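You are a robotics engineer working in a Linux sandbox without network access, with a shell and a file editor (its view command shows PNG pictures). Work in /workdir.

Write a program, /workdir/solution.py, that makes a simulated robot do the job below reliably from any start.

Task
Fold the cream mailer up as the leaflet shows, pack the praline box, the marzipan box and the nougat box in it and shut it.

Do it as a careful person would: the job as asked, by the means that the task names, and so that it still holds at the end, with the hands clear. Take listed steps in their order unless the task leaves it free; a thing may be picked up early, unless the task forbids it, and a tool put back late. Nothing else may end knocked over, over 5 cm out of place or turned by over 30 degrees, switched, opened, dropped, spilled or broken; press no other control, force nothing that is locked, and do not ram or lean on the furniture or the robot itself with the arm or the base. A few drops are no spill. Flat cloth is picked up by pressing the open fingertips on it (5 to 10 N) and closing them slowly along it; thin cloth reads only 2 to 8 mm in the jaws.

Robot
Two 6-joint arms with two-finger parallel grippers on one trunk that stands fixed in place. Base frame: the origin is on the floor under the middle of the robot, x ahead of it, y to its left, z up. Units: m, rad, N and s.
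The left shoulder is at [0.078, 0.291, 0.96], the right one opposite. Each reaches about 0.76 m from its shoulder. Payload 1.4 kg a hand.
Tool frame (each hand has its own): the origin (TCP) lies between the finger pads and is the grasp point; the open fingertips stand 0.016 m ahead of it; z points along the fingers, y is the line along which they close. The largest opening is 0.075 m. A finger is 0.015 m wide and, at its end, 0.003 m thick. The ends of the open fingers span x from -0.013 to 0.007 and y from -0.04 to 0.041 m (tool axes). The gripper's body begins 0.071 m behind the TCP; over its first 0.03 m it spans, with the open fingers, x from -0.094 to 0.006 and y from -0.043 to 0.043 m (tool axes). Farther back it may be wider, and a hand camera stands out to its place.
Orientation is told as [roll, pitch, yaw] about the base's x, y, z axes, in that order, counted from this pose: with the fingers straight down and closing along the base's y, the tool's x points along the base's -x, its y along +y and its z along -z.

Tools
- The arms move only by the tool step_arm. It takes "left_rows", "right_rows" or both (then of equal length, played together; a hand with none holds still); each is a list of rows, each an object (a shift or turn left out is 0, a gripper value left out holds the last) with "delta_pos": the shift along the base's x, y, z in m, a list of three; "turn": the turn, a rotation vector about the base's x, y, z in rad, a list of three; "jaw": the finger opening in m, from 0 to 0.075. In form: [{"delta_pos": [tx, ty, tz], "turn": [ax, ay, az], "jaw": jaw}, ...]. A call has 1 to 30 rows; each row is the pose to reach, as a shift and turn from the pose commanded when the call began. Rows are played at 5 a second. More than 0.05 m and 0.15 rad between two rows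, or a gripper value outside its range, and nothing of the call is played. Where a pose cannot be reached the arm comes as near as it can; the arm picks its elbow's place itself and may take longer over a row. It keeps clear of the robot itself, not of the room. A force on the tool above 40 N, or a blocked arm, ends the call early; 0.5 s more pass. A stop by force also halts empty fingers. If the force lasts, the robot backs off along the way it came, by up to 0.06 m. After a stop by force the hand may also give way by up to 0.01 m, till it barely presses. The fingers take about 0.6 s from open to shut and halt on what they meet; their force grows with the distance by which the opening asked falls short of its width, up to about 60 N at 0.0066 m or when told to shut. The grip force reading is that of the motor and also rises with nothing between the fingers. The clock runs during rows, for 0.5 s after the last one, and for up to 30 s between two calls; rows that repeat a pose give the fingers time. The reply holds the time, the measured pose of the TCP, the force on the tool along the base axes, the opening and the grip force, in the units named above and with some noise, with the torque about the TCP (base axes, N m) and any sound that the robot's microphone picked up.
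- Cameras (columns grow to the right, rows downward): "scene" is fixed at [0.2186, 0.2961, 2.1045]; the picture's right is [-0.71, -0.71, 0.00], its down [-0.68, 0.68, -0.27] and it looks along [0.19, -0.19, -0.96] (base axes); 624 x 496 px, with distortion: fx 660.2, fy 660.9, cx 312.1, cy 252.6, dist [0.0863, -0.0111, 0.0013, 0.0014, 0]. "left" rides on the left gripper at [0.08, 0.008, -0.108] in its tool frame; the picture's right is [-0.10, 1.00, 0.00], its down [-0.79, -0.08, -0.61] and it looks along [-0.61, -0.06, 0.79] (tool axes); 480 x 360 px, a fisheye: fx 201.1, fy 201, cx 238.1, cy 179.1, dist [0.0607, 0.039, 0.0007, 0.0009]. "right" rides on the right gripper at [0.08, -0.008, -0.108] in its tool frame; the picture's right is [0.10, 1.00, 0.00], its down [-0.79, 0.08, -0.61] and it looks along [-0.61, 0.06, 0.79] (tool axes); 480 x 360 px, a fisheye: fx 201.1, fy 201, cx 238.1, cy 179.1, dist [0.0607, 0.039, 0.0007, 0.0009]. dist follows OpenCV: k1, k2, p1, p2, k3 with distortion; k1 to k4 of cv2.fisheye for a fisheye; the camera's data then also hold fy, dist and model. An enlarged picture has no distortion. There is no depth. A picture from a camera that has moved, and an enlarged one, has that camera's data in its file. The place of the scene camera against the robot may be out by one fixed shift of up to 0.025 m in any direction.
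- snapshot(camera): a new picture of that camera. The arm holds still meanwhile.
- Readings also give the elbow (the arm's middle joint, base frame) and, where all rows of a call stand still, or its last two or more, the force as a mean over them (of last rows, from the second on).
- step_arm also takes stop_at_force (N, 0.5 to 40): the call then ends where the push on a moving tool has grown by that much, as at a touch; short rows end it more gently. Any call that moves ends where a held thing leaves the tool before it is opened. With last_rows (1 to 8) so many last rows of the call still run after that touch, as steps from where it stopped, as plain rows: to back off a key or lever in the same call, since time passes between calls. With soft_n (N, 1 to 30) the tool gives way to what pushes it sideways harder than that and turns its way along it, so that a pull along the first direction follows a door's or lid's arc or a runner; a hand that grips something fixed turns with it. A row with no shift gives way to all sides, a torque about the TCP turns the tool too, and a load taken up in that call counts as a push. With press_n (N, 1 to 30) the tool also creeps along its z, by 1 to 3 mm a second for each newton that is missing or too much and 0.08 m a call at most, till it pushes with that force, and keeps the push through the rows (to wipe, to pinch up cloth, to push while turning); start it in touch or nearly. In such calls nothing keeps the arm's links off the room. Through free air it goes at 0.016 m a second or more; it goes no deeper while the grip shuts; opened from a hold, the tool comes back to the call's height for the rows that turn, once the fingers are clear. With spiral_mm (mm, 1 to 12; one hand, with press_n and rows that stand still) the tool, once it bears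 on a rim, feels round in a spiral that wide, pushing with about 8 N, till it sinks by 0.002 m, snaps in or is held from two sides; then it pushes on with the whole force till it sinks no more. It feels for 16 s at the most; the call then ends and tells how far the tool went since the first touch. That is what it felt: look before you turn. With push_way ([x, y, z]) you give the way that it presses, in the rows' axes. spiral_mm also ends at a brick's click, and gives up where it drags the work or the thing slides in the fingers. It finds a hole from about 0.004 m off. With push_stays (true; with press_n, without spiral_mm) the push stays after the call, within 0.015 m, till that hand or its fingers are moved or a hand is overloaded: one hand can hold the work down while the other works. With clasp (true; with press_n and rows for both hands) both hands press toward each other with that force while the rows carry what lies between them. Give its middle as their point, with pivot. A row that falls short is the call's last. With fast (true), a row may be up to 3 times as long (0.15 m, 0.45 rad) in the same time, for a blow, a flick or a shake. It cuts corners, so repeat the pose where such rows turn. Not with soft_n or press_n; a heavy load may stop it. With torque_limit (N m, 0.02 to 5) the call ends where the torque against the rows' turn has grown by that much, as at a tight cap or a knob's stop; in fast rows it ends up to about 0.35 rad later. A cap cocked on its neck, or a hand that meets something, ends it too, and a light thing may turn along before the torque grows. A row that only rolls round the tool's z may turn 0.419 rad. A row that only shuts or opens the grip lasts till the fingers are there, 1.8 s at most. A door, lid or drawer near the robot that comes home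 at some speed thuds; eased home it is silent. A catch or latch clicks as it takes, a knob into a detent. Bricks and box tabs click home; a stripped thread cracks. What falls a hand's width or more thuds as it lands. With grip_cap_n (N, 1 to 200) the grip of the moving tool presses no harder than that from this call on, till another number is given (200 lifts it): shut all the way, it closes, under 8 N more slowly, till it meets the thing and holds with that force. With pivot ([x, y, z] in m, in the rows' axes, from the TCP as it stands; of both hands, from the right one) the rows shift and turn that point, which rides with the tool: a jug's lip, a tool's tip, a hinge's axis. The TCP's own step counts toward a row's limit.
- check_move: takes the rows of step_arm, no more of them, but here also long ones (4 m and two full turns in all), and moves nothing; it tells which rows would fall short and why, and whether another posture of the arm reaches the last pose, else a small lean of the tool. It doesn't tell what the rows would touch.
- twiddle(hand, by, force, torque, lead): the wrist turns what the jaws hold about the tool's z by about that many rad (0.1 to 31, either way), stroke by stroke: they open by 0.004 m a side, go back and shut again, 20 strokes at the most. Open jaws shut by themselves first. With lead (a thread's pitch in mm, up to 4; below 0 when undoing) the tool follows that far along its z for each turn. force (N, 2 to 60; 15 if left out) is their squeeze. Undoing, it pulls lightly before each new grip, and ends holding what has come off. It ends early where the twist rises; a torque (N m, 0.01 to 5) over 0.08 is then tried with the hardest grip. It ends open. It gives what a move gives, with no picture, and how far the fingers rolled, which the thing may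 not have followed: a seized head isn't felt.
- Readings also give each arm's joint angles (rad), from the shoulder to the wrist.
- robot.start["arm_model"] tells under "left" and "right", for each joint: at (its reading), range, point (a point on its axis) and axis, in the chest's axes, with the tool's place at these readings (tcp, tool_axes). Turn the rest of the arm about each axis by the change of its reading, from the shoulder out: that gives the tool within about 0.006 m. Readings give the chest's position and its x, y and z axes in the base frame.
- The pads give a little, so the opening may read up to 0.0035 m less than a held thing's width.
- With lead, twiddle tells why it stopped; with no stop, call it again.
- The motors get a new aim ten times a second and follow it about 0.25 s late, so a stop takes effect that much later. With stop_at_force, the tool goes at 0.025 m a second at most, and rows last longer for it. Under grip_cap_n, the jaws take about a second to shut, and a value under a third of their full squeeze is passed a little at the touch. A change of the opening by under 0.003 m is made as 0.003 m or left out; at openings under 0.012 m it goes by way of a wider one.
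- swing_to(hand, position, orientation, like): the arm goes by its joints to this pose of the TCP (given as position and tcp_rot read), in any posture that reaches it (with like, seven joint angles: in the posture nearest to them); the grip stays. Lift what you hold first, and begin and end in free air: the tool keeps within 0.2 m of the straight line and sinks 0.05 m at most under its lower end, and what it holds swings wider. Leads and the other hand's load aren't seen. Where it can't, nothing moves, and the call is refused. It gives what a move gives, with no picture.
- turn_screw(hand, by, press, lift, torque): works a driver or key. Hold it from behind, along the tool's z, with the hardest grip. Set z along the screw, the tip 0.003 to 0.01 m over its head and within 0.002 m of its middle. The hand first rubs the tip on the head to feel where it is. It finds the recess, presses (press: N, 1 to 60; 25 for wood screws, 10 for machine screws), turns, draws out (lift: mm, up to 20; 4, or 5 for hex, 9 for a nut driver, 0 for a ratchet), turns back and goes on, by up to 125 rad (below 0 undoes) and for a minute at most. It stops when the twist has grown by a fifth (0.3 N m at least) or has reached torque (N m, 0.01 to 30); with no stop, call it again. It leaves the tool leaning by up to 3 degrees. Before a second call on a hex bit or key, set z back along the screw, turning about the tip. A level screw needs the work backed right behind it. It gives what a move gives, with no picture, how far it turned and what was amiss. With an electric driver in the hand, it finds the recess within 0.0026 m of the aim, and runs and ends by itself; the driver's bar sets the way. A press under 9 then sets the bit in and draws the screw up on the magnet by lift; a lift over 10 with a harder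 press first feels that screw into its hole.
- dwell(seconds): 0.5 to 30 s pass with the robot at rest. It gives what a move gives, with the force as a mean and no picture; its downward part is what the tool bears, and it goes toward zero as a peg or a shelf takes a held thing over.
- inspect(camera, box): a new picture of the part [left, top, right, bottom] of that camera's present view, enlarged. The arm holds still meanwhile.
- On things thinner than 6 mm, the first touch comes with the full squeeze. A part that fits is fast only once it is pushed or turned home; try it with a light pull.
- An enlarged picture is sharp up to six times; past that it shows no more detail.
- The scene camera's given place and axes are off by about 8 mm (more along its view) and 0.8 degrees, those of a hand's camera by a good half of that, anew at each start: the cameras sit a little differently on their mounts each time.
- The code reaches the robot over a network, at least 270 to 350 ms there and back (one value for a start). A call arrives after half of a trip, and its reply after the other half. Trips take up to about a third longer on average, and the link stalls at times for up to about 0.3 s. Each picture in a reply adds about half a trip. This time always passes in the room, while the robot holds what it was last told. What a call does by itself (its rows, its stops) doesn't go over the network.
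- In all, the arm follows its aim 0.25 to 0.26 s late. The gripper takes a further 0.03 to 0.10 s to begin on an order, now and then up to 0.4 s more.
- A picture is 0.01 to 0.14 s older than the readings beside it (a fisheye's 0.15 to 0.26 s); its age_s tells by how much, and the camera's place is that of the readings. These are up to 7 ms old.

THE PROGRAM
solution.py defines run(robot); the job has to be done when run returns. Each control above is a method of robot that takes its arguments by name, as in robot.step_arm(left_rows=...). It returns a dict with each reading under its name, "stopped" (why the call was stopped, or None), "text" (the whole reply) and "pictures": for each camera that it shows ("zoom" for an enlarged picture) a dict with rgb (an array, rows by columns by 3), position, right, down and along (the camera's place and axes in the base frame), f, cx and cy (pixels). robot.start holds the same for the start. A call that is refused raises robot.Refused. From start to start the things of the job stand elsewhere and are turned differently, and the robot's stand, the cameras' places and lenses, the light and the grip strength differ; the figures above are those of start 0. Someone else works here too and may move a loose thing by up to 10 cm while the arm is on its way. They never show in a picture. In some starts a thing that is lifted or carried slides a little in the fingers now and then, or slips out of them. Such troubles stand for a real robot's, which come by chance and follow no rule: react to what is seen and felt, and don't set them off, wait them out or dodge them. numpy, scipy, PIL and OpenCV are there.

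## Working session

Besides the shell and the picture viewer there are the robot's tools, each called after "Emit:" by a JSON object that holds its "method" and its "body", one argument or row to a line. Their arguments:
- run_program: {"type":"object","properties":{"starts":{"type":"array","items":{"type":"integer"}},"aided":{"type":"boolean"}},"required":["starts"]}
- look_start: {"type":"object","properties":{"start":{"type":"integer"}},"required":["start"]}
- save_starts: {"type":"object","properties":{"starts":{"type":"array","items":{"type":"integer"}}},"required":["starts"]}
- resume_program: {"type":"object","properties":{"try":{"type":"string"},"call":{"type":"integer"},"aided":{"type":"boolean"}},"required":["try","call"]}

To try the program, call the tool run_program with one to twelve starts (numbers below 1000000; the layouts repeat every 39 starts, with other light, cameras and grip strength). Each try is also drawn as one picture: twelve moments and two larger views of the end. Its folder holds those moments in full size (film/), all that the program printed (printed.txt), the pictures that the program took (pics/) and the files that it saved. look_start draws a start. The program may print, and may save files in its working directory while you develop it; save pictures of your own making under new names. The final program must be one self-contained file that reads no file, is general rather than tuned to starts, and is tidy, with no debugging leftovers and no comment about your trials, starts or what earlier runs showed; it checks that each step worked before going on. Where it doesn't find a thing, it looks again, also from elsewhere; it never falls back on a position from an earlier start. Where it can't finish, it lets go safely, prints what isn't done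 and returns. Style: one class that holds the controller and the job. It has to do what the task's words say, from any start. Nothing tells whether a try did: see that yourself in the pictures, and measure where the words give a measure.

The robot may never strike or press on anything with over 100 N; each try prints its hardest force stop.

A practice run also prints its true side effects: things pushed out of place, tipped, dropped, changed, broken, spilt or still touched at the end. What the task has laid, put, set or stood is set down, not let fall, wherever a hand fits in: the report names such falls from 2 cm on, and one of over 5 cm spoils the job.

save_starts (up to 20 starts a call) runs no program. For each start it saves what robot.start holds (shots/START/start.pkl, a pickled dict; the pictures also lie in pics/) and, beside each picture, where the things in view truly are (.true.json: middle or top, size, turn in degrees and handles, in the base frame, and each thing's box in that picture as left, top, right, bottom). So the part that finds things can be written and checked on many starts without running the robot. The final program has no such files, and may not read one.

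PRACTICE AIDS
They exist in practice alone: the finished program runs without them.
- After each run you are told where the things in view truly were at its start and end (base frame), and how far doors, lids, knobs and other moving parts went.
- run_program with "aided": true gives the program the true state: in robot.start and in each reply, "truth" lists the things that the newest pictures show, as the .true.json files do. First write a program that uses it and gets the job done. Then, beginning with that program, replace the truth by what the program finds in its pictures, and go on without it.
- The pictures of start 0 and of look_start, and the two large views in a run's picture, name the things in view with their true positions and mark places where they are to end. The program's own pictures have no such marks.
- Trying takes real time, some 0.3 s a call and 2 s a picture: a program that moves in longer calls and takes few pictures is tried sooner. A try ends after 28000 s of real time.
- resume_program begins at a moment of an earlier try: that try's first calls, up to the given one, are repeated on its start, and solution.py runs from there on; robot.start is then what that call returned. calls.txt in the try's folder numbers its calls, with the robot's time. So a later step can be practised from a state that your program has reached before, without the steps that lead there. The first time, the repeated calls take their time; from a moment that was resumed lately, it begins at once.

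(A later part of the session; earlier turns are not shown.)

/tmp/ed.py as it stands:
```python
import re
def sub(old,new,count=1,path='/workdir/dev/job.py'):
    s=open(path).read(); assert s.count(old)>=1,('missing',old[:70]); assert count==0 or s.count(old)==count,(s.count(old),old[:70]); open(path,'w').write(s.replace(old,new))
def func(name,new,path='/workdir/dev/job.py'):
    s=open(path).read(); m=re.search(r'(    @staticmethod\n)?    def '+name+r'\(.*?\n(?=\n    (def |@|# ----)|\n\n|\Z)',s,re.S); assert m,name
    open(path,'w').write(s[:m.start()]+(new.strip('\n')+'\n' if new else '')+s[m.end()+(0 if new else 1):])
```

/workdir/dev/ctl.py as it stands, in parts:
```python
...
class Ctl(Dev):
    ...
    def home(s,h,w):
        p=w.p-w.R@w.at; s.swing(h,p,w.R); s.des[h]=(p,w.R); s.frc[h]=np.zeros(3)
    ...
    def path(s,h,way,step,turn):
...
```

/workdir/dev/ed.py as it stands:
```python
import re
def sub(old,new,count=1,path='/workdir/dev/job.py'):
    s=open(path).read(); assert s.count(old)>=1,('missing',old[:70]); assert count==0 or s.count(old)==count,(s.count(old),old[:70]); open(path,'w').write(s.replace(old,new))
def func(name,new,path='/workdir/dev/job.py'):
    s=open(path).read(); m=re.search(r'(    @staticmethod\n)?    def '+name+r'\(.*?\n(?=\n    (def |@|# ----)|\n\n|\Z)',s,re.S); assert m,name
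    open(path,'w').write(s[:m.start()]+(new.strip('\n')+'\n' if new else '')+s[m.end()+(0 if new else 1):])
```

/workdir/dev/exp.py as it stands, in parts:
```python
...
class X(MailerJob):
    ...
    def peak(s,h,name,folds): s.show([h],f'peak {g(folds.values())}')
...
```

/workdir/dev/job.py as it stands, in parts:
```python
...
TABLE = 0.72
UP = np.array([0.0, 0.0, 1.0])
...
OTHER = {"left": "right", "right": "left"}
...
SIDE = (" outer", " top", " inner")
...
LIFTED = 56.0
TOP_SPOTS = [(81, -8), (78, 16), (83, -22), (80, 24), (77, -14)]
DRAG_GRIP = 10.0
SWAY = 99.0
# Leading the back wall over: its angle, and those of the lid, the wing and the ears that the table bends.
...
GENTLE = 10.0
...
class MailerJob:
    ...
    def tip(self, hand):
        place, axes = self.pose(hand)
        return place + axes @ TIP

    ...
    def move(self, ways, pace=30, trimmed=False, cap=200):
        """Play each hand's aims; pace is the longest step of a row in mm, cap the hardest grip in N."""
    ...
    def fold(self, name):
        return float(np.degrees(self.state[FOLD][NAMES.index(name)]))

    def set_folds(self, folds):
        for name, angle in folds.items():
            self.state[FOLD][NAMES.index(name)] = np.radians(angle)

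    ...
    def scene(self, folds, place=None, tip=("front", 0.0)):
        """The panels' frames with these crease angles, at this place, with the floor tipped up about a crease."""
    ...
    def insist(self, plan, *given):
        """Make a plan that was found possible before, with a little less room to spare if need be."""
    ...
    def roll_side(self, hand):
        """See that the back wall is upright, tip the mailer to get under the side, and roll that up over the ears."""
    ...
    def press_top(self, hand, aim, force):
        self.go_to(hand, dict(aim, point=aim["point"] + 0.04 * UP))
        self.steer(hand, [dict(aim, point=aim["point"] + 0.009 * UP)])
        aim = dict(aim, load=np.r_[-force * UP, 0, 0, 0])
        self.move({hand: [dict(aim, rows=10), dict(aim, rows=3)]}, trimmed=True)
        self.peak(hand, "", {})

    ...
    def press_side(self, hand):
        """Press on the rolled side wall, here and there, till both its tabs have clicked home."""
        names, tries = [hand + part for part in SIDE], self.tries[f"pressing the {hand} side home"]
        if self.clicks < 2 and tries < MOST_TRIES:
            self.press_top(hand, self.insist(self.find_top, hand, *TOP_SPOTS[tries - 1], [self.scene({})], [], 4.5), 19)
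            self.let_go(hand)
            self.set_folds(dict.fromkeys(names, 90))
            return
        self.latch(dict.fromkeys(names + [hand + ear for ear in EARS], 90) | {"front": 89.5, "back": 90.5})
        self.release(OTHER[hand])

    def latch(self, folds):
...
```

```bash
cd /workdir && sed -n '2035,2262p;2596,2682p' dev/job.py
```

```text
    def touching(self, name, spot, axes, scene, gap=0.0, force=0.0, back=0.0, **more):
        """An aim that sets the shut fingertips against this spot of a panel's outer face; it costs if their flanks touch first."""
        rot, shift, axes = scene[0][NAMES.index(name)], scene[1][NAMES.index(name)], self.basis() @ axes
        depth = (HAND - TIP) @ axes.T @ rot[:, 2]
        tip, flank = depth[HAND[:, 2] > 0.015].max(), depth[HAND[:, 2] > 0.004].max()
        return dict(point=rot @ np.r_[np.array(spot) / 1000, -HALF_CARD - gap / 1000 - tip] + shift - back * axes[:, 2], axes=axes, at=TIP,
                    jaw=0.0, load=np.r_[force * rot[:, 2], 0, 0, 0], scene=scene, cost=2000 * (flank - tip),
                    touch={part: 24 for part in NAMES if name in (part, PANELS[part][0])}, **more)

    def swayed(self, name, angle):
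        """The creases' angles while a flap is pushed round: a back wall that nothing holds goes along with its ear."""
        if not self.scrapes(name):
            return {name: angle}
        back = self.fold("back")
        return {name: angle, "back": back + (np.interp(angle, (70, 130), (90, min(back, 77))) - back) * min(1, abs(angle - self.fold(name)) / 20)}

    def plan_swing(self, hand, name, last, lows=EAR_LOWS):
        """The tool's axes, by the flap's angle, for pushing it round its crease with the shut fingertips, and where the push begins."""
        first = self.fold(name)
        scene = cache(lambda angle, back=None: self.scene(self.swayed(name, angle) | ({"back": back} if back else {})))
        ways = [(np.hypot(lean_u, lean_v) / 30, self.attitude(heading, SIGN[hand] * lean_u, lean_v))
                for heading in range(-120, 121, 30) for lean_u in (0, 15, 28, 40, 52, 66) for lean_v in (-54, -38, -24, -12, 0, 12)]

        def station(angle, axes):
            spot = self.push_spot(hand, name, angle, low)
            if angle == first:
                return [dict(self.touching(*spot, axes, scene(angle), 19, back=back), touch={}) for back in (0, 0.02, 0.045)]
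            aim = self.touching(*spot, axes, scene(angle))
            return [aim] + [dict(aim, scene=scene(angle, back)) for back in (SWAY,) if self.scrapes(name) and angle < 75]

        for low in lows if self.scrapes(name) else lows[:1]:
            with suppress(Setback):
                return self.thread(hand, station, np.linspace(first, last, 2 + int((last - first) / 24)), ways), low
        raise Setback(f"the {hand} hand finds no way to push the {name} round")

    def push_spot(self, hand, name, angle=0.0, low=EAR_LOWS[0]):
        """The panel, and the spot on it, by which this hand pushes a crease round. The back wall goes along with a flat wing."""
        panel = hand + " wing" if name == "back" and self.fold(hand + " wing") < 25 else name
        u, v = PUSH_SPOTS[panel.removeprefix(hand + " ")]
        return panel, np.array([SIGN[hand] * u, np.interp(angle, (65, 125), (low, 98)) if self.scrapes(name) else v])

    def scrapes(self, name):
        return "back ear" in name and "back" not in self.latched

    def swing_aims(self, hand, name, last, turning, low):
        """Aims that come up to a flap, aims that push it round, and a function for those that leave it from a given angle."""
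        first = self.fold(name)
        lever = (self.push_spot(hand, name)[1] - PANELS[name][1]) @ outer_edge(name)[0][:2] / 1000
        push = SPRING[NAMES.index(name)] * np.radians(TUCK_YIELD if name == "tuck" else YIELD) / lever
        hold, scrapes = self.holding(OTHER[hand], self.scene({}), 6), self.scrapes(name)

        def at(angle, gap=0.0, share=0.0, back=0.0, sway=last):
            axes, folds = turning(np.clip(angle, *turning.times[[0, -1]])).as_matrix(), self.swayed(name, sway) | {name: angle}
            drag = np.interp(angle, (30, 45, 65, 85), (0, 0.7, 0.7, 0)) * scrapes
            aim = self.touching(*self.push_spot(hand, name, angle, low), axes, self.scene(folds), gap, share * (push + drag), back, folds=folds, pace=9)
            force, outward = aim["load"][:3], aim["scene"][0][NAMES.index(name)] @ outer_edge(name)[0]
            return dict(aim, firm=outward if share and name != "tuck" and not scrapes else None,
                        partner=dict(hold, load=hold["load"] - np.r_[force, np.cross(aim["point"] - hold["point"], force)]))

        def leave(peak):
            rest = max(first, self.at_rest([{name: peak}])[name])
            eased = [at(peak + (rest - peak) * part, 0, 1 - part, sway=peak) for part in np.linspace(0.2, 1, 5)]
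            return eased + [at(rest, 8, back=back, sway=peak) for back in (0, 0.05)]

        work = [at(angle, 0, min(1, (angle - first) / YIELD), sway=angle) for angle in np.linspace(first, last, 2 + int((last - first) / 11))]
        return [at(first, 19, back=0.045, sway=first), at(first, 19, sway=first)], work, leave

    def swing_flap(self, hand, name, last):
        way = self.insist(self.plan_swing, hand, name, last)
        print('swing',name,way[1],*[g(-100*r[:,2]) for r in way[0](way[0].times).as_matrix()])
        self.go_to(hand, self.swing_aims(hand, name, last, *way)[0][0])
        self.glance(hand)
        come, work, leave = self.swing_aims(hand, name, last, *way)
        self.steer(hand, come)
        done = self.steer(hand, work, chunk=2 if work[0]["folds"].keys() & {"tuck", "back"} else 4, trimmed=True, astray=8)
        self.peak(hand, name, (work[:1] + done)[-1]['folds'])
        leave = leave((work[:1] + done)[-1]["folds"][name])
        self.move({hand: leave, OTHER[hand]: [aim["partner"] for aim in leave]})
        self.check_pinch(OTHER[hand])

    def roll_aims(self, side, along, lean_v, under):
        """Aims that get under a flat side's end, roll it up over the ears with one finger and clamp it with both.

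        A side that has sprung open is taken between the fingers from the first."""
        s, names = SIGN[side], [side + part for part in SIDE]
        ears = {side + " front ear": 90, side + " back ear": 90}
        touch = dict.fromkeys(names + list(ears), 70) | {"floor": 9, "table": 9}

        def axes(lean):
            return turn(np.radians([0, s * lean, 0])) @ self.attitude(0, 0, lean_v)

        tipped = self.scene(ears, tip=(OTHER[side] + " outer", TIPPED))
        come = [self.aim((s * u, along, under + up), axes(55), 0, scene=tipped, touch=touch, pace=10) for u, up in ((250, 22), (232, 2), (199, 0))]
        work, stations, first = [], np.array(SIDE_ROLL), np.array([self.fold(name) for name in names])
        curled, (outer, _, inner) = first[1:].sum() > 80, map(NAMES.index, names)
        for part in np.linspace(0, 8, 33):
            angles = np.maximum([np.interp(part, range(9), column) for column in stations.T[:3]], np.minimum(first, stations[-1, :3]))
            behind, folds = (90 - angles[0]) * curled, dict(zip(names, angles))
            far, lean = (np.interp(angles.sum() + behind, stations[:, :3].sum(1), column) for column in stations.T[3:])
            rots, shifts = scene = self.scene(folds | ears)
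            tip, lean = rots[inner] @ (s * (0.1581 + far / 1000), along / 1000, -0.003) + shifts[inner], lean * (1 + 0.7 * curled)
            jaw = (1000 * (tip - shifts[outer]) @ rots[outer][:, 2] + (3 if curled else 9.7)) / cosd(lean)
            jaw = jaw if part >= 4 or curled else np.interp(part, (1, 4), (0, 60))
            push = np.interp(part, (2, 3), (0.8, 1.8)) * rots[outer if behind else inner][:, 2] @ self.basis()
            work.append(self.aim(self.local(tip), axes(lean + behind), jaw, push, at=(0, -s * np.sign(axes(0)[0, 1]) * jaw / 2, 16),
                                 scene=scene, touch=touch, folds=folds, pace=7))
        if first.sum() > 45:
            start = dict(work[0], load=np.zeros(6))
            away = np.zeros(3) if curled else -unit(work[0]["load"][:3])
            come = [dict(start, point=start["point"] + gap * away - back * start["axes"][:, 2], jaw=min(0.075, start["jaw"] + 0.018 * curled))
                    for gap, back in ((0.018, 0.045), (0.018, 0), (0.004, 0))]
        shut = dict(zip(names, (90, 71, 109)))
        more = dict(scene=self.scene(shut | ears), touch=touch, folds=shut)
        clamp = [self.aim((s * 85, along, 13), axes(0), 0, rows=6, ease=True, **more),
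                 self.aim((s * 85, along, 11), axes(0), 0, (0, 0, -6), rows=8, **more),
                 self.aim((s * 85, along, 6), axes(0), 0, (0, 0, -20), rows=8, **more),
                 self.aim((s * 83, along - 25, 85), axes(0), 28, pace=14, **more)]
        return come, work, clamp

    def plan_roll(self, hand, other=None):
        best = (-np.inf, None, None)
        for along, lean_v, under in product((-5, -15, 5), (-15, -8, -22, -29), (20, 28, 36)):
            cost = abs(lean_v + 15) / 7 + abs(along + 10) / 8 + (under - 20) / 3
            if ROOMY - cost > best[0]:
                come, work, clamp = self.roll_aims(hand, along, lean_v, under)
                found = self.bodies(hand, come + work[::4] + [dict(clamp[1], jaw=0.028), clamp[3]], other)
                if found and found[0] - cost > best[0]:
                    best = (found[0] - cost, (along, lean_v, under), found[1])
        if best[1] is None:
            raise Setback(f"the {hand} hand cannot roll its side up")
        return best[1:]

    def roll_side(self, hand):
        """See that the back wall is upright, tip the mailer to get under the side, and roll that up over the ears."""
        other, self.clicks = OTHER[hand], 0
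        if "back" not in self.latched and self.fold("back") < 86:
            self.swing_flap(hand, "back", PAST_UPRIGHT)
            self.set_folds({"back": 86, hand + " wing": max(6, self.fold(hand + " wing"))})
            self.look()
        way = self.insist(self.plan_roll, hand, self.obstacle(other))[0]
        come, work, clamp = self.roll_aims(hand, *way)
        print('roll',way)
        self.steer(other, [self.holding(other, come[0]["scene"], 8 * (sum(self.fold(hand + part) for part in SIDE) > 45), rows=5)], tries=1)
        self.go_to(hand, come[0])
        self.steer(hand, come[:2])
        self.move({hand: come[2:]}, trimmed=True)
        self.peak(hand, "", {})
        self.move({other: [self.holding(other, self.scene({}), 8, rows=5)], hand: [dict(work[0], rows=5)]})
        self.check_pinch(other)
        self.move({hand: work[1:]})
        self.peak(hand, "", work[-1]["folds"])
        self.move({hand: clamp[:2]})
        self.peak(hand, "", {})
        self.move({hand: clamp[2:3] * 2}, cap=DRAG_GRIP)
        self.peak(hand, "", {})
        eased = dict(clamp[2], point=np.r_[clamp[2]["point"][:2], max(self.tip(hand)[2], TABLE + 0.007)], load=np.zeros(6))
        self.move({hand: [dict(eased, rows=7), dict(eased, rows=2), dict(eased, jaw=0.028, rows=5, ease=True), clamp[3]]}, cap=DRAG_GRIP)

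    def find_top(self, hand, u, v, scenes, bodies, inset=0.0):
        """The aim for both fingertips on the top of this hand's side wall, clear of the other arm's way."""
        s, other, best = SIGN[hand], cKDTree(np.concatenate(bodies + [self.obstacle(OTHER[hand]).data])), (-np.inf, None)
        for heading, lean_u, lean_v in product((90, -90, 60, -60, 0), (0, 10, 20, 30), (0, -10, -20)):
            spot = (s * (u - inset * abs(sind(heading)) * min(lean_u / 15, 1)), v, 67)
            aim = self.aim(spot, self.attitude(heading, s * lean_u, lean_v), 24 * (abs(heading) == 90 and lean_v == 0),
                           scene=scenes[0], touch={hand + part: 16 for part in SIDE + EARS + (" wing",)} | {"lid": 8})
            found = self.bodies(hand, [dict(aim, scene=scene) for scene in scenes] + [dict(aim, point=aim["point"] + 0.04 * UP)], other)
            if found and found[0] + 4 * abs(sind(heading)) - np.hypot(lean_u, lean_v) / 4 > best[0]:
                best = (found[0] + 4 * abs(sind(heading)) - np.hypot(lean_u, lean_v) / 4, aim)
        if best[1] is None:
            raise Setback(f"the {hand} hand cannot press on its side wall")
        return best[1]

    def press_top(self, hand, aim, force):
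        self.go_to(hand, dict(aim, point=aim["point"] + 0.04 * UP))
        self.steer(hand, [dict(aim, point=aim["point"] + 0.009 * UP)])
        aim = dict(aim, load=np.r_[-force * UP, 0, 0, 0])
        self.move({hand: [dict(aim, rows=10), dict(aim, rows=3)]}, trimmed=True)
        self.peak(hand, "", {})

    def plan_side(self, hand, start, lows):
        """The other hand's pinch on the front wall, as that stands at the start, with which this one can fold its side."""
        other = OTHER[hand]
        self.set_folds({"front": 88})
        scenes = [self.scene({}), self.scene({}, tip=(other + " outer", TIPPED))]
        grasp = self.plan_grip(other, "front", start, scenes, self.plan_roll(hand)[1])
        self.last[other] = dict(q=self.joints_at(other, self.on_panel("front", grasp, scenes[0])), jaw=0.003)
        for ear in self.loose_ears(hand):
            self.plan_swing(hand, ear, EAR_PEAK, lows)
            self.set_folds({ear: 88})
        if "back" not in self.latched:
            self.set_folds({"back": min(self.fold("back"), 77)})
            self.plan_swing(hand, "back", PAST_UPRIGHT)
        return grasp

    def loose_ears(self, side):
        return [side + ear for ear in EARS if self.fold(side + ear) < 72 and self.fold(side + " outer") < 25]

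    def slanted_places(self, side):
        """Free places with this side turned a little away from the robot, in fine steps; the nearest to that side's arm first."""
        x, y, slant = np.array(list(product(np.arange(0.335, 0.42, 0.0125), np.arange(0.11, 0.31, 0.01), (6, 10, 15, 21)))).T
        places = np.c_[x, y, np.radians(SIGN[side] * slant - 90)]
        ears = x + 1j * y + np.exp(1j * places[:, 2]) * (SIGN[side] * 0.126 + 0.054j)
        places = places[np.argsort(np.abs(ears - self.chain[side]["points"][0][:2] @ [1, 1j]))]
        return places[(self.leeway(places) > 12) & (places[:, 0] > self.table_edge + 0.07)][:24]

    def take_front(self, side):
        """Hold the front wall upright with the other hand, and draw the mailer to a place where this side can be folded."""
        def plan(places, lows):
            start = self.scene({})
            return self.suppose(places, lambda: self.plan_side(side, start, lows))

        hand, usual = OTHER[side], [*self.places_near(0.395, 0.11, -90), self.state[PLACE].copy()]
        try:
            place, grasp = plan(usual, EAR_LOWS[:1])
        except Setback:
            goal = self.suppose(usual + list(self.slanted_places(side)), lambda: self.plan_side(side, self.scene({"front": 88}), EAR_LOWS))[0]
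            place, grasp = self.arrange(lambda: plan([goal], EAR_LOWS), lambda: self.places_near(0.44, goal[1], np.degrees(goal[2])))
        print('side', place * [1000, 1000, 57.3], grasp[0] * 1000, grasp[1][:, 2])
        self.pinch(hand, "front", grasp)
        if self.apart(place, self.state[PLACE]) > 0.008:
            self.lead(hand, self.course({"front": 88}), 1)
            self.tow(hand, place)
        self.lead(hand, self.course({"front": 88}), 8)

    def rolled(self, side):
        return self.fold(side + " outer") > 78 and sum(self.fold(side + part) for part in SIDE) > 250

    def press_side(self, hand):
    def height_of(self, name):
        """How high a flap's outer edge is above the table, in mm."""
        (rots, shifts), k, (out, reach, middle) = self.frames(), NAMES.index(name), outer_edge(name)
        return self.local(rots[k] @ (middle + reach * out) / 1000 + shifts[k])[2]

    def next_step(self):
        """What is to be done next, by how the mailer was seen to be: its name, its method and what that is given."""
        sides = [side for side in HANDS[::-1] if side + " outer" not in self.latched]
        self.stood = max(self.stood, self.fold("back"))
        if len(sides) == 2 and self.stood < 76:
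            if self.height_of("right wing") < 34:
                return "raising the wing", self.raise_wing
            return "raising the back wall", self.raise_back
        if len(sides) == 2 and self.fold("front") < 44:
            return ("creasing the front wall", self.crease_front) if self.fold("front") < CREASED else ("raising the front wall", self.push_front)
        for side in sides:
            if OTHER[side] not in self.held:
                return f"holding the front wall for the {side} side", self.take_front, side
            for ear in self.loose_ears(side):
                return f"turning the {ear} in", self.swing_flap, side, ear, EAR_PEAK
            if self.rolled(side):
                return f"pressing the {side} side home", self.press_side, side
            return f"rolling the {side} side up", self.roll_side, side
        for name in TREATS:
            if name not in self.packed:
                return f"packing the {name}", self.pack, name
        if self.fold("lid") > CAUGHT - 2 and self.tries["shutting the lid"]:
            return ("pressing the lid shut", self.press_lid) if min(self.fold("lid"), self.felt + self.tries["pressing the lid shut"]) < 87 else None
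        for hand in HANDS:
            if self.loose_flaps(hand):
                return f"folding the {self.loose_flaps(hand)[0]}", self.fold_flaps, hand
        return "shutting the lid", self.shut

    def let_go_of_all(self):
        """Draw both hands back along their fingers and up; one that pinches the card opens and goes first."""
        for hand in sorted(HANDS, key=lambda hand: hand not in self.held):
            if hand in self.held and self.gripping(hand):
                with suppress(Setback):
                    self.relax(hand)
            place, axes = self.true_pose(hand, self.last[hand]["q"])
            tip, jaw = place + axes @ TIP, OPEN if hand in self.held else max(self.last[hand]["jaw"], self.reading[hand + "_width"] + 0.01 * self.gripping(hand))
            self.set_folds(self.sprung())
            self.held.pop(hand, None)
            back, aside = -0.045 * axes[:, 2], np.array([0, -0.05 * SIGN[hand], 0])
            for step in [0 * back, back, back + 0.06 * UP, back + 0.09 * UP + aside] * bool(tip[2] < TABLE + 0.17):
                try:
                    self.move({hand: [dict(point=tip + step, axes=axes, jaw=min(jaw, 0.075), rows=4)]}, 12)
                except Setback:
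                    continue

    def work(self):
        """Take step after step, each checked by a look at what has come of it. Gives what is left undone, if anything."""
        blind = 0
        while True:
            doing, blind = "looking at the mailer", blind + 1
            try:
                self.look()
                blind = 0
                if not (step := self.next_step()):
                    return None
                doing, method, *given = step
                self.tries[doing] += 1
                if self.tries[doing] > MOST_TRIES:
                    return doing
                self.note(doing)
                method(*given)
            except Setback as setback:
                print(f"Setback in {doing}: {setback}.")
                self.let_go_of_all()
                self.tries["setbacks"] += 1
                if self.tries["setbacks"] > 4 * MOST_TRIES or blind > 2:
                    return doing

    def do(self):
        """Do the job. Where it cannot be finished, let go and tell what is left."""
        undone = "finding the mailer and the treats"
        for _ in range(3):
            try:
                self.survey()
            except Setback as setback:
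                print(f"Setback in {undone}: {setback}.")
                self.let_go_of_all()
            else:
                undone = self.work()
                break
        self.let_go_of_all()
        print(f"Not done: {undone}, and all that follows it." if undone else "The mailer is folded, packed and shut.")
```

```bash
cd /workdir && grep -n "print(\|self.peak\|self.note(\|self.force(\|\bg(\|g=lambda\|g = lambda\|truth\|self.mark" dev/job.py; cat dev/exp.py | head -120
```

```text
85:g=lambda v:','.join(f'{x:.0f}' for x in v)
567:            print('   stumble', stop[:90])
830:                    print('   sweep',NAMES[k],round(now[k],1),round(self.fold(NAMES[k])),'->',round(np.degrees(angles[np.argmax(scores)])),round(max(scores)-now.sum(),1))
1180:        if best[0] > 40: print('  tight way', hand, round(best[0], 0))
1224:            print('   make way', other, round(gap * 1000))
1270:                print('blank', round(score, 2), g(result[0] * [1000, 1000, 57.3]), end=' ')
1287:                print(hand, len(views), 'seat', round(self.seat_camera(hand, views), 2), end=' ')
1292:                print()
1317:        print('wrist', g(guess * 100), round(misfit(guess), 2), round(misfit(0 * guess), 2), end=' ')
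1328:        print(f'{score:.2f}/{fit:.2f}', end=' ')
1408:            print(f'{guess[0][:3]}>{str(name)[:3]} {clear:.2f}', end=' ')
1522:            self.peak(hand, "", {})
1790:        self.peak(hand, name, {})
1844:        print('wing',-100*lift[:,2],-100*push[:,2],'hold',self.local(hold['point']),np.degrees(np.arccos(-hold['axes'][2,2])))
1857:        self.peak("right", name, {name: WING_UP})
1888:                self.peak(hand, "", {"strain": 100 * strain})
1893:        print('back', path[-1]['back'], grasp[0] * 1000, grasp[1][:, 2], self.local(hold['point']))
1897:        self.peak("right", "", path[-1])
1900:        self.peak("right", "", path[-1])
1941:        print('crease', place * [1000, 1000, 57.3], peak, self.local(hold['point']),-100*hold['axes'][:,2]@self.basis())
1945:        self.peak("right", "front", {"front": peak})
1979:        print('front',grasp[1][:,2],angle,self.farthest("left", "front", grasp, angle),'hold',self.local(hold['point']),-100*hold['axes'][:,2]@self.basis())
1986:        self.peak("left", "front", work[-1]["folds"])
1994:        self.peak("left", "front", {})
2104:        print('swing',name,way[1],*[g(-100*r[:,2]) for r in way[0](way[0].times).as_matrix()])
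2110:        self.peak(hand, name, (work[:1] + done)[-1]['folds'])
2176:        print('roll',way)
2181:        self.peak(hand, "", {})
2185:        self.peak(hand, "", work[-1]["folds"])
2187:        self.peak(hand, "", {})
2189:        self.peak(hand, "", {})
2212:        self.peak(hand, "", {})
2252:        print('side', place * [1000, 1000, 57.3], grasp[0] * 1000, grasp[1][:, 2])
2313:        print('flaps', held, lid, grasp[0] * 1000, grasp[1][:, 2])
2389:        print('shut', hand, way, press[0], g(-100 * press[1][:, 2]), g(100 * press[1][:, 0]))
2398:            self.peak(hand, "", stretch[-1]["folds"])
2404:        self.peak(other, "", {})
2406:        self.peak(hand, "", {})
2412:        self.peak(hand, "", {})
2495:        print(name, way, leans)
2508:        print('moved', g(1000 * (self.blocks[name][0] - before[0])))
2524:            self.peak("right", "", {"lower": 1000 * lower})
2543:            print('   inside', len(card), len(tints), g(100 * np.percentile(tints - np.median(card), (25, 50, 75))))
2564:            self.peak("right", "", {})
2574:            self.peak("right", "", {})
2660:                self.note(doing)
2663:                print(f"Setback in {doing}: {setback}.")
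2676:                print(f"Setback in {undone}: {setback}.")
2682:        print(f"Not done: {undone}, and all that follows it." if undone else "The mailer is folded, packed and shut.")
import sys, pickle, time, glob
sys.path.insert(0,'/workdir/dev')
from job import *
import job
np.set_printoptions(precision=1,suppress=True,linewidth=170)
def short(n): return ''.join(w[0] for w in n.replace('cream mailer','').split()).upper() if n!='cream mailer' else 'M'
def jobname(n): return n.replace('cream mailer ','').replace('wall top','top').replace(' wall','').replace('lid wing','wing').replace(' flap','')
g=lambda v:','.join(f'{x:.0f}' for x in v)
BEGAN=time.time(); WALL=3600
class Proxy:
    def __init__(s,robot,J): s._r=robot; s._J=J; s.start=robot.start; s.Refused=robot.Refused
    def __getattr__(s,name):
        def call(**kw):
            if time.time()-BEGAN>WALL: print('WALL'); raise SystemExit
            J=s._J; J.calls+=1; r=getattr(s._r,name)(**kw); J.take(r)
            with open('log.pkl','ab') as f: pickle.dump(dict(call=J.calls,name=name,reply={k:v for k,v in r.items() if k!='pictures'},state=J.state.copy(),cov=J.cov.astype(np.float32) if name=='snapshot' else None,lens=J.lens,sent=dict(J.sent),last=dict(J.last),T=dict(J.T),reading={k:v for k,v in J.reading.items() if k not in('pictures','text','truth','arm_model')},tag=J.tag,all={k:v for k,v in J.__dict__.items() if k not in('robot','reading')}|dict(reading={k:v for k,v in J.reading.items() if k!='pictures'})),f)
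            return r
        return call
class X(MailerJob):
    dry=False
    def draw(s,*a): pass
    def __init__(s,robot,resume=None):
        s.calls=0; s.T={}; s.tag=''
        if isinstance(resume,tuple):
            d=glob.glob(f'/workdir/runs/{resume[0]}*')[0]; e=[e for e in readlog(d+'/log.pkl') if e['call']==resume[1]][0]
            s.fill(robot); s.__dict__.update(e['all']); s.robot=Proxy(robot,s)
            if e['name'] not in('snapshot','inspect'): s.reading=e['reply']
            if isinstance(s.blocks,list): s.blocks={'platform':PLATFORM,'leaflet':s.blocks[-1]}; true_blocks(s,s.T)
        elif resume:
            s.fill(robot); s.__dict__.update(pickle.load(open(resume,'rb'))); s.robot=Proxy(robot,s)
        else:
            super().__init__(Proxy(robot,s)); s.take(robot.start)
    def fill(s,robot):
        MailerJob.__init__(s,type('R',(),dict(start=pickle.load(open('/workdir/shots/12/start.pkl','rb')))))
    def true_place(s):
        m=s.T['cream mailer']; return np.r_[m['centre'][:2],np.radians(m['yaw'])]
    quiet=False
    def note(s,doing):
        s.tag=doing; print(f"== #{s.calls} {s.reading['clock']:.0f}s {doing}")
        if doing.startswith(s.until) or s.reading["clock"]>s.limit and not doing.startswith(("shutting","folding")): raise SystemExit
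    until=(); limit=1e9
    def locate(s,views,*more):
        t=time.process_time(); fit=super().locate(views,*more); s.cpu=time.process_time()-t
        if s.T and not s.dry:
            m=s.T['cream mailer']; d=s.state[PLACE]-s.true_place(); d[2]=wrapped(d[2])
            o=[f"{short(n)}{t_['now']:.0f}{s.fold(jobname(n))-t_['now']:+.0f}"+('' if n in s.fresh else '?') for n,t_ in s.T.items() if 'now' in t_ and jobname(n) not in s.latched and max(abs(t_['now']),abs(s.fold(jobname(n))))>4]
            print(f"#{s.calls} {''.join(v['hand'][0] for v in views)} fit{fit*100:.0f} {g(s.true_place()*[1000,1000,57.3])} e{g(d*[1000,1000,57.3])}"+(f" tilt{m['tilt']}" if m['tilt'] else ''),*o)
        elif not s.dry: print(f"#{s.calls} fit{fit*100:.0f} {g(s.state[PLACE]*[1000,1000,57.3])}",*[f'{short(n)}{s.fold(n):.0f}' for n in NAMES if n not in s.latched and abs(s.fold(n))>4])
        return fit
    def why(s,h,aim,other=None): return why(s,h,aim,other)
    def peak(s,h,name,folds): s.show([h],f'peak {g(folds.values())}')
    def take(s,r):
        s.fresh={t['name'] for t in r.get('truth',[])}
        s.T.update({t['name']:t for t in r.get('truth',[])})
    def mark(s,name):
        s.tag=name; d={k:v for k,v in s.__dict__.items() if k!='robot'}; d['reading']={k:v for k,v in s.reading.items() if k!='pictures'}
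        pickle.dump(d,open(f'{name}.pkl','wb')); print(f'[{name} call {s.calls}]')
    def truth(s):
        m=s.T.get('cream mailer')
        return ((f"{m['centre'][0]*1000:.0f},{m['centre'][1]*1000:.0f},{m['yaw']:.0f}"+(f" tilt{m['tilt']}" if m['tilt'] else '')) if m else '')+' '+' '.join(f"{short(n)}={t['now']:.0f}{'' if n in s.fresh else '?'}" for n,t in s.T.items() if 'now' in t and abs(t['now'])>1.4)
    def show(s,hands=HANDS,tag=''):
        L=s.reading; o=f"{tag} {L['clock']:.0f}s"
        for h in hands:
            p,R=s.pose(h); at=s.last[h]['at']; pd,Rd=s.true_pose(h,s.last[h]['q'])
            o+=f" {h[0]}={g(s.local(p+R@at))} e={g((p+R@at-pd-Rd@at)@s.basis()*1000)} r={np.degrees(np.linalg.norm(turn_of(R@Rd.T))):.0f} F={','.join(f'{x:.1f}' for x in s.force(h)@s.basis())} w={L[h+'_width']*1000:.0f}"
        ex=[l for l in L['text'].split('\n') if l and not l.startswith(('left_','right_','left joints','right joints','clock','chest'))]
        print(f'#{s.calls}',o,L['stopped'] or '',ex or '','|',s.truth())
    def go(s,left=None,right=None,tag='',quiet=False,free=False,**kw):
        ways={h:(w if isinstance(w,list) else [w]) for h,w in(('left',left),('right',right)) if w is not None}
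        ok=s.travel(ways,**kw) if free else s.move(ways,**kw)
        if not quiet or not ok: s.show(ways,tag)
        return ok
    def st(s,h,aims,tag='',**kw):
        ok=s.steer(h,aims,**kw); s.show([h],tag+f' trim{g(s.trim[h]*1000)}'); return ok
    def use_truth(s):
        for n,t in s.T.items():
            if 'now' in t and n in s.fresh and jobname(n) in NAMES: s.state[FOLD.start+NAMES.index(jobname(n))]=np.radians(t['now']); s.rests[jobname(n)]=s.rests[jobname(n)] if any(CARRIES[NAMES.index(jobname(n)),NAMES.index(v[0])] for v in s.held.values()) else t['now']
    def zoom(s,p,half):
        if not hasattr(s,'cam'): s.cam={k:v for k,v in s.snap('scene').items() if k not in('rgb','smooth')}
        c=s.cam; P=s.world(np.array(p,float)); u=project(c,P); r=half/1000/np.linalg.norm(P-c['place'])*c['f']
        s.robot.inspect(camera='scene',box=[int(max(0,u[0]-r)),int(max(0,u[1]-r*.8)),int(min(623,u[0]+r)),int(min(495,u[1]+r*.8))])
def base(p,yaw=0,pitch=0,roll=0,**kw):
    return dict(point=np.array(p,float),axes=Rotation.from_euler('zyx',[yaw,pitch,roll],degrees=True).as_matrix()@DOWNWARD,**kw)
def readlog(f):
    out=[]
    with open(f,'rb') as h:
        while True:
            try: out.append(pickle.load(h))
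            except EOFError: return out

def desc(J,name,p):
    if not p: return 'NONE'
    h,gr,hold,path=p; o=h[0]
    for f in (path[0],path[-1]):
        a=J.on_panel(name,gr,J.scene(f)); z=-a['axes'][:,2]@J.basis(); o+=f" [{g(f.values())}] up={g(z*100)}"
    return o+f" hold {g(J.local(hold['point'])[:2])} lean {np.degrees(np.arccos(-hold['axes'][2,2])):.0f}"

def why(J,h,aim,other=None):
    """which limit binds for this aim"""
    place=aim['point']-aim['axes']@aim['at']; q,ok=J.joints_for(h,place,aim['axes'],J.chain[h]['rest']); P=J.body(h,q,aim['jaw']); rots,shifts=aim['scene']; touch=aim.get('touch',{})
    reach=np.r_[(TIP[2]-HAND[:,2])*1000,np.full(len(P)-len(HAND),1e3)]; loc=(P-shifts[:,None])@rots
    gaps=np.hypot(look_up(GAPS,loc,np.arange(len(NAMES))[:,None])/2,loc[...,2]*1000)-5; D={}
    part=lambda i:'arm' if i>=len(HAND) else g(HAND[i]*1000)
    for k,n in enumerate(NAMES):
        x=np.where(reach<touch.get(n,0),99,gaps[k]); D[n+'@'+part(x.argmin())]=x.min()
    x=np.where(reach>=touch.get('table',0),(P[:,2]-TABLE)*1000-4,99); D['table@'+part(x.argmin())]=x.min()
    for i,(c,yaw,half) in J.blocks.items():
        x=np.where(reach<touch.get(i,0),99,(np.abs((P-c)@turn(UP*yaw))-half).max(1)*1000-8); D[f'{i}@'+part(x.argmin())]=x.min()
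    lim=J.chain[h]['limits']; x=70*(np.minimum(q-lim[:,0],lim[:,1]-q)-(0.1,0.1,0.2,0.08,0.15,0.08)); D[f'joint{x.argmin()}']=x.min() if ok else -99
    if other is not None: D['other']=other.query(P)[0].min()*1000-22
    return ' '.join(f'{k}={v:.0f}' for k,v in sorted(D.items(),key=lambda x:x[1])[:3])

def true_blocks(J,T):
    for n in TREATS:
        t=T[n]; J.blocks[n]=(np.array(t['centre']),np.radians(t['yaw']),np.array(TREATS[n]))
    t=T['marzipan box']; J.blocks['board']=(np.r_[t['centre'][:2],.725],np.radians(t['yaw']),np.array([.12,.07,.005]))
```

```bash
cd /workdir && cp dev/job.py dev/job_ctx23a.py && cat > /tmp/e1.py <<'EOF'
import sys; sys.path.insert(0,'/workdir/dev')
from ed import *
sub('''DRAG_GRIP = 10.0
''','''# Drawing a clamped side wall down: the grip and the push, in the order in which they are tried.
DRAGS = ((10.0, 20), (7.5, 23), (5.0, 23))
''')
sub('''        other, self.clicks = OTHER[hand], 0
''','''        other = OTHER[hand]
''')
sub('''        self.move({hand: clamp[2:3] * 2}, cap=DRAG_GRIP)
        self.peak(hand, "", {})
''','''        for grip, force in DRAGS:
            self.move({hand: [dict(clamp[2], load=np.r_[-force * UP, 0, 0, 0])] * 2}, cap=grip)
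            self.peak(hand, "", {})
            if self.clicks >= 2 or self.tip(hand)[2] < TABLE + 0.011:
                break
''')
sub('''clamp[3]]}, cap=DRAG_GRIP)''','''clamp[3]]}, cap=GENTLE)''')
sub('''        return self.fold(side + " outer") > 78 and sum(self.fold(side + part) for part in SIDE) > 250
''','''        if self.clicks >= 2 and self.tries[f"rolling the {side} side up"]:
            return True
        return self.fold(side + " outer") > 78 and sum(self.fold(side + part) for part in SIDE) > 250
''')
sub('''        """Press on the rolled side wall, here and there, till both its tabs have clicked home."""''','''        """Press on the rolled side wall and clamp it anew, by turns, till both its tabs have clicked home."""''')
sub('''            self.press_top(hand, self.insist(self.find_top, hand, *TOP_SPOTS[tries - 1], [self.scene({})], [], 4.5), 19)
''','''            if tries % 2 == 0:
                return self.roll_side(hand)
            self.press_top(hand, self.insist(self.find_top, hand, *TOP_SPOTS[tries // 2], [self.scene({})], [], 4.5), 19)
''')
sub('''            self.set_folds(dict.fromkeys(names, 90))
            return
''','''            return self.set_folds(dict.fromkeys(names, 90))
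''')
sub('''{"front": 89.5, "back": 90.5})
''','''{"front": 89.5, "back": 90.5})
        self.clicks = 0
''')
sub('''TOP_SPOTS = [(81, -8), (78, 16), (83, -22), (80, 24), (77, -14)]''','''TOP_SPOTS = [(81, -8), (78, 16), (83, -22)]''')
EOF
python3 /tmp/e1.py; grep -n "TOP_SPOTS\|DRAG_GRIP\|MOST_TRIES" dev/job.py; for d in runs/071_*; do echo $d $(stat -c %y $d/log.pkl | cut -c12-19) $(ls -tr --time-style=full-iso -l $d/pics | sed -n 2p | awk '{print $7}' | cut -c1-8) $(tail -1 $d/out.txt); done
```

```text
52:TOP_SPOTS = [(81, -8), (78, 16), (83, -22)]
63:MOST_TRIES = 6
2271:        if self.clicks < 2 and tries < MOST_TRIES:
2274:            self.press_top(hand, self.insist(self.find_top, hand, *TOP_SPOTS[tries // 2], [self.scene({})], [], 4.5), 19)
2666:                if self.tries[doing] > MOST_TRIES:
2674:                if self.tries["setbacks"] > 4 * MOST_TRIES or blind > 2:
runs/071_start17 04:17:43 00:00:00 END 1400.7
runs/071_start18 04:12:14 00:00:00 END 1103.6
runs/071_start20 04:19:09 00:00:00 END 1506.7
runs/071_start21 04:15:05 00:00:00 END 1207.2
runs/071_start22 03:44:20 00:00:00 END 402.1
runs/071_start23 04:19:12 00:00:00 END 1399.9
runs/071_start25 04:19:55 00:00:00 END 1495.6
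runs/071_start26 04:23:16 00:00:00 END 1620.4
runs/071_start27 04:16:57 00:00:00 END 1388.9
runs/071_start29 04:18:22 00:00:00 END 1388.0
runs/071_start30 04:22:15 00:00:00 END 1587.8
runs/071_start31 03:45:22 00:00:00 END 487.5
```

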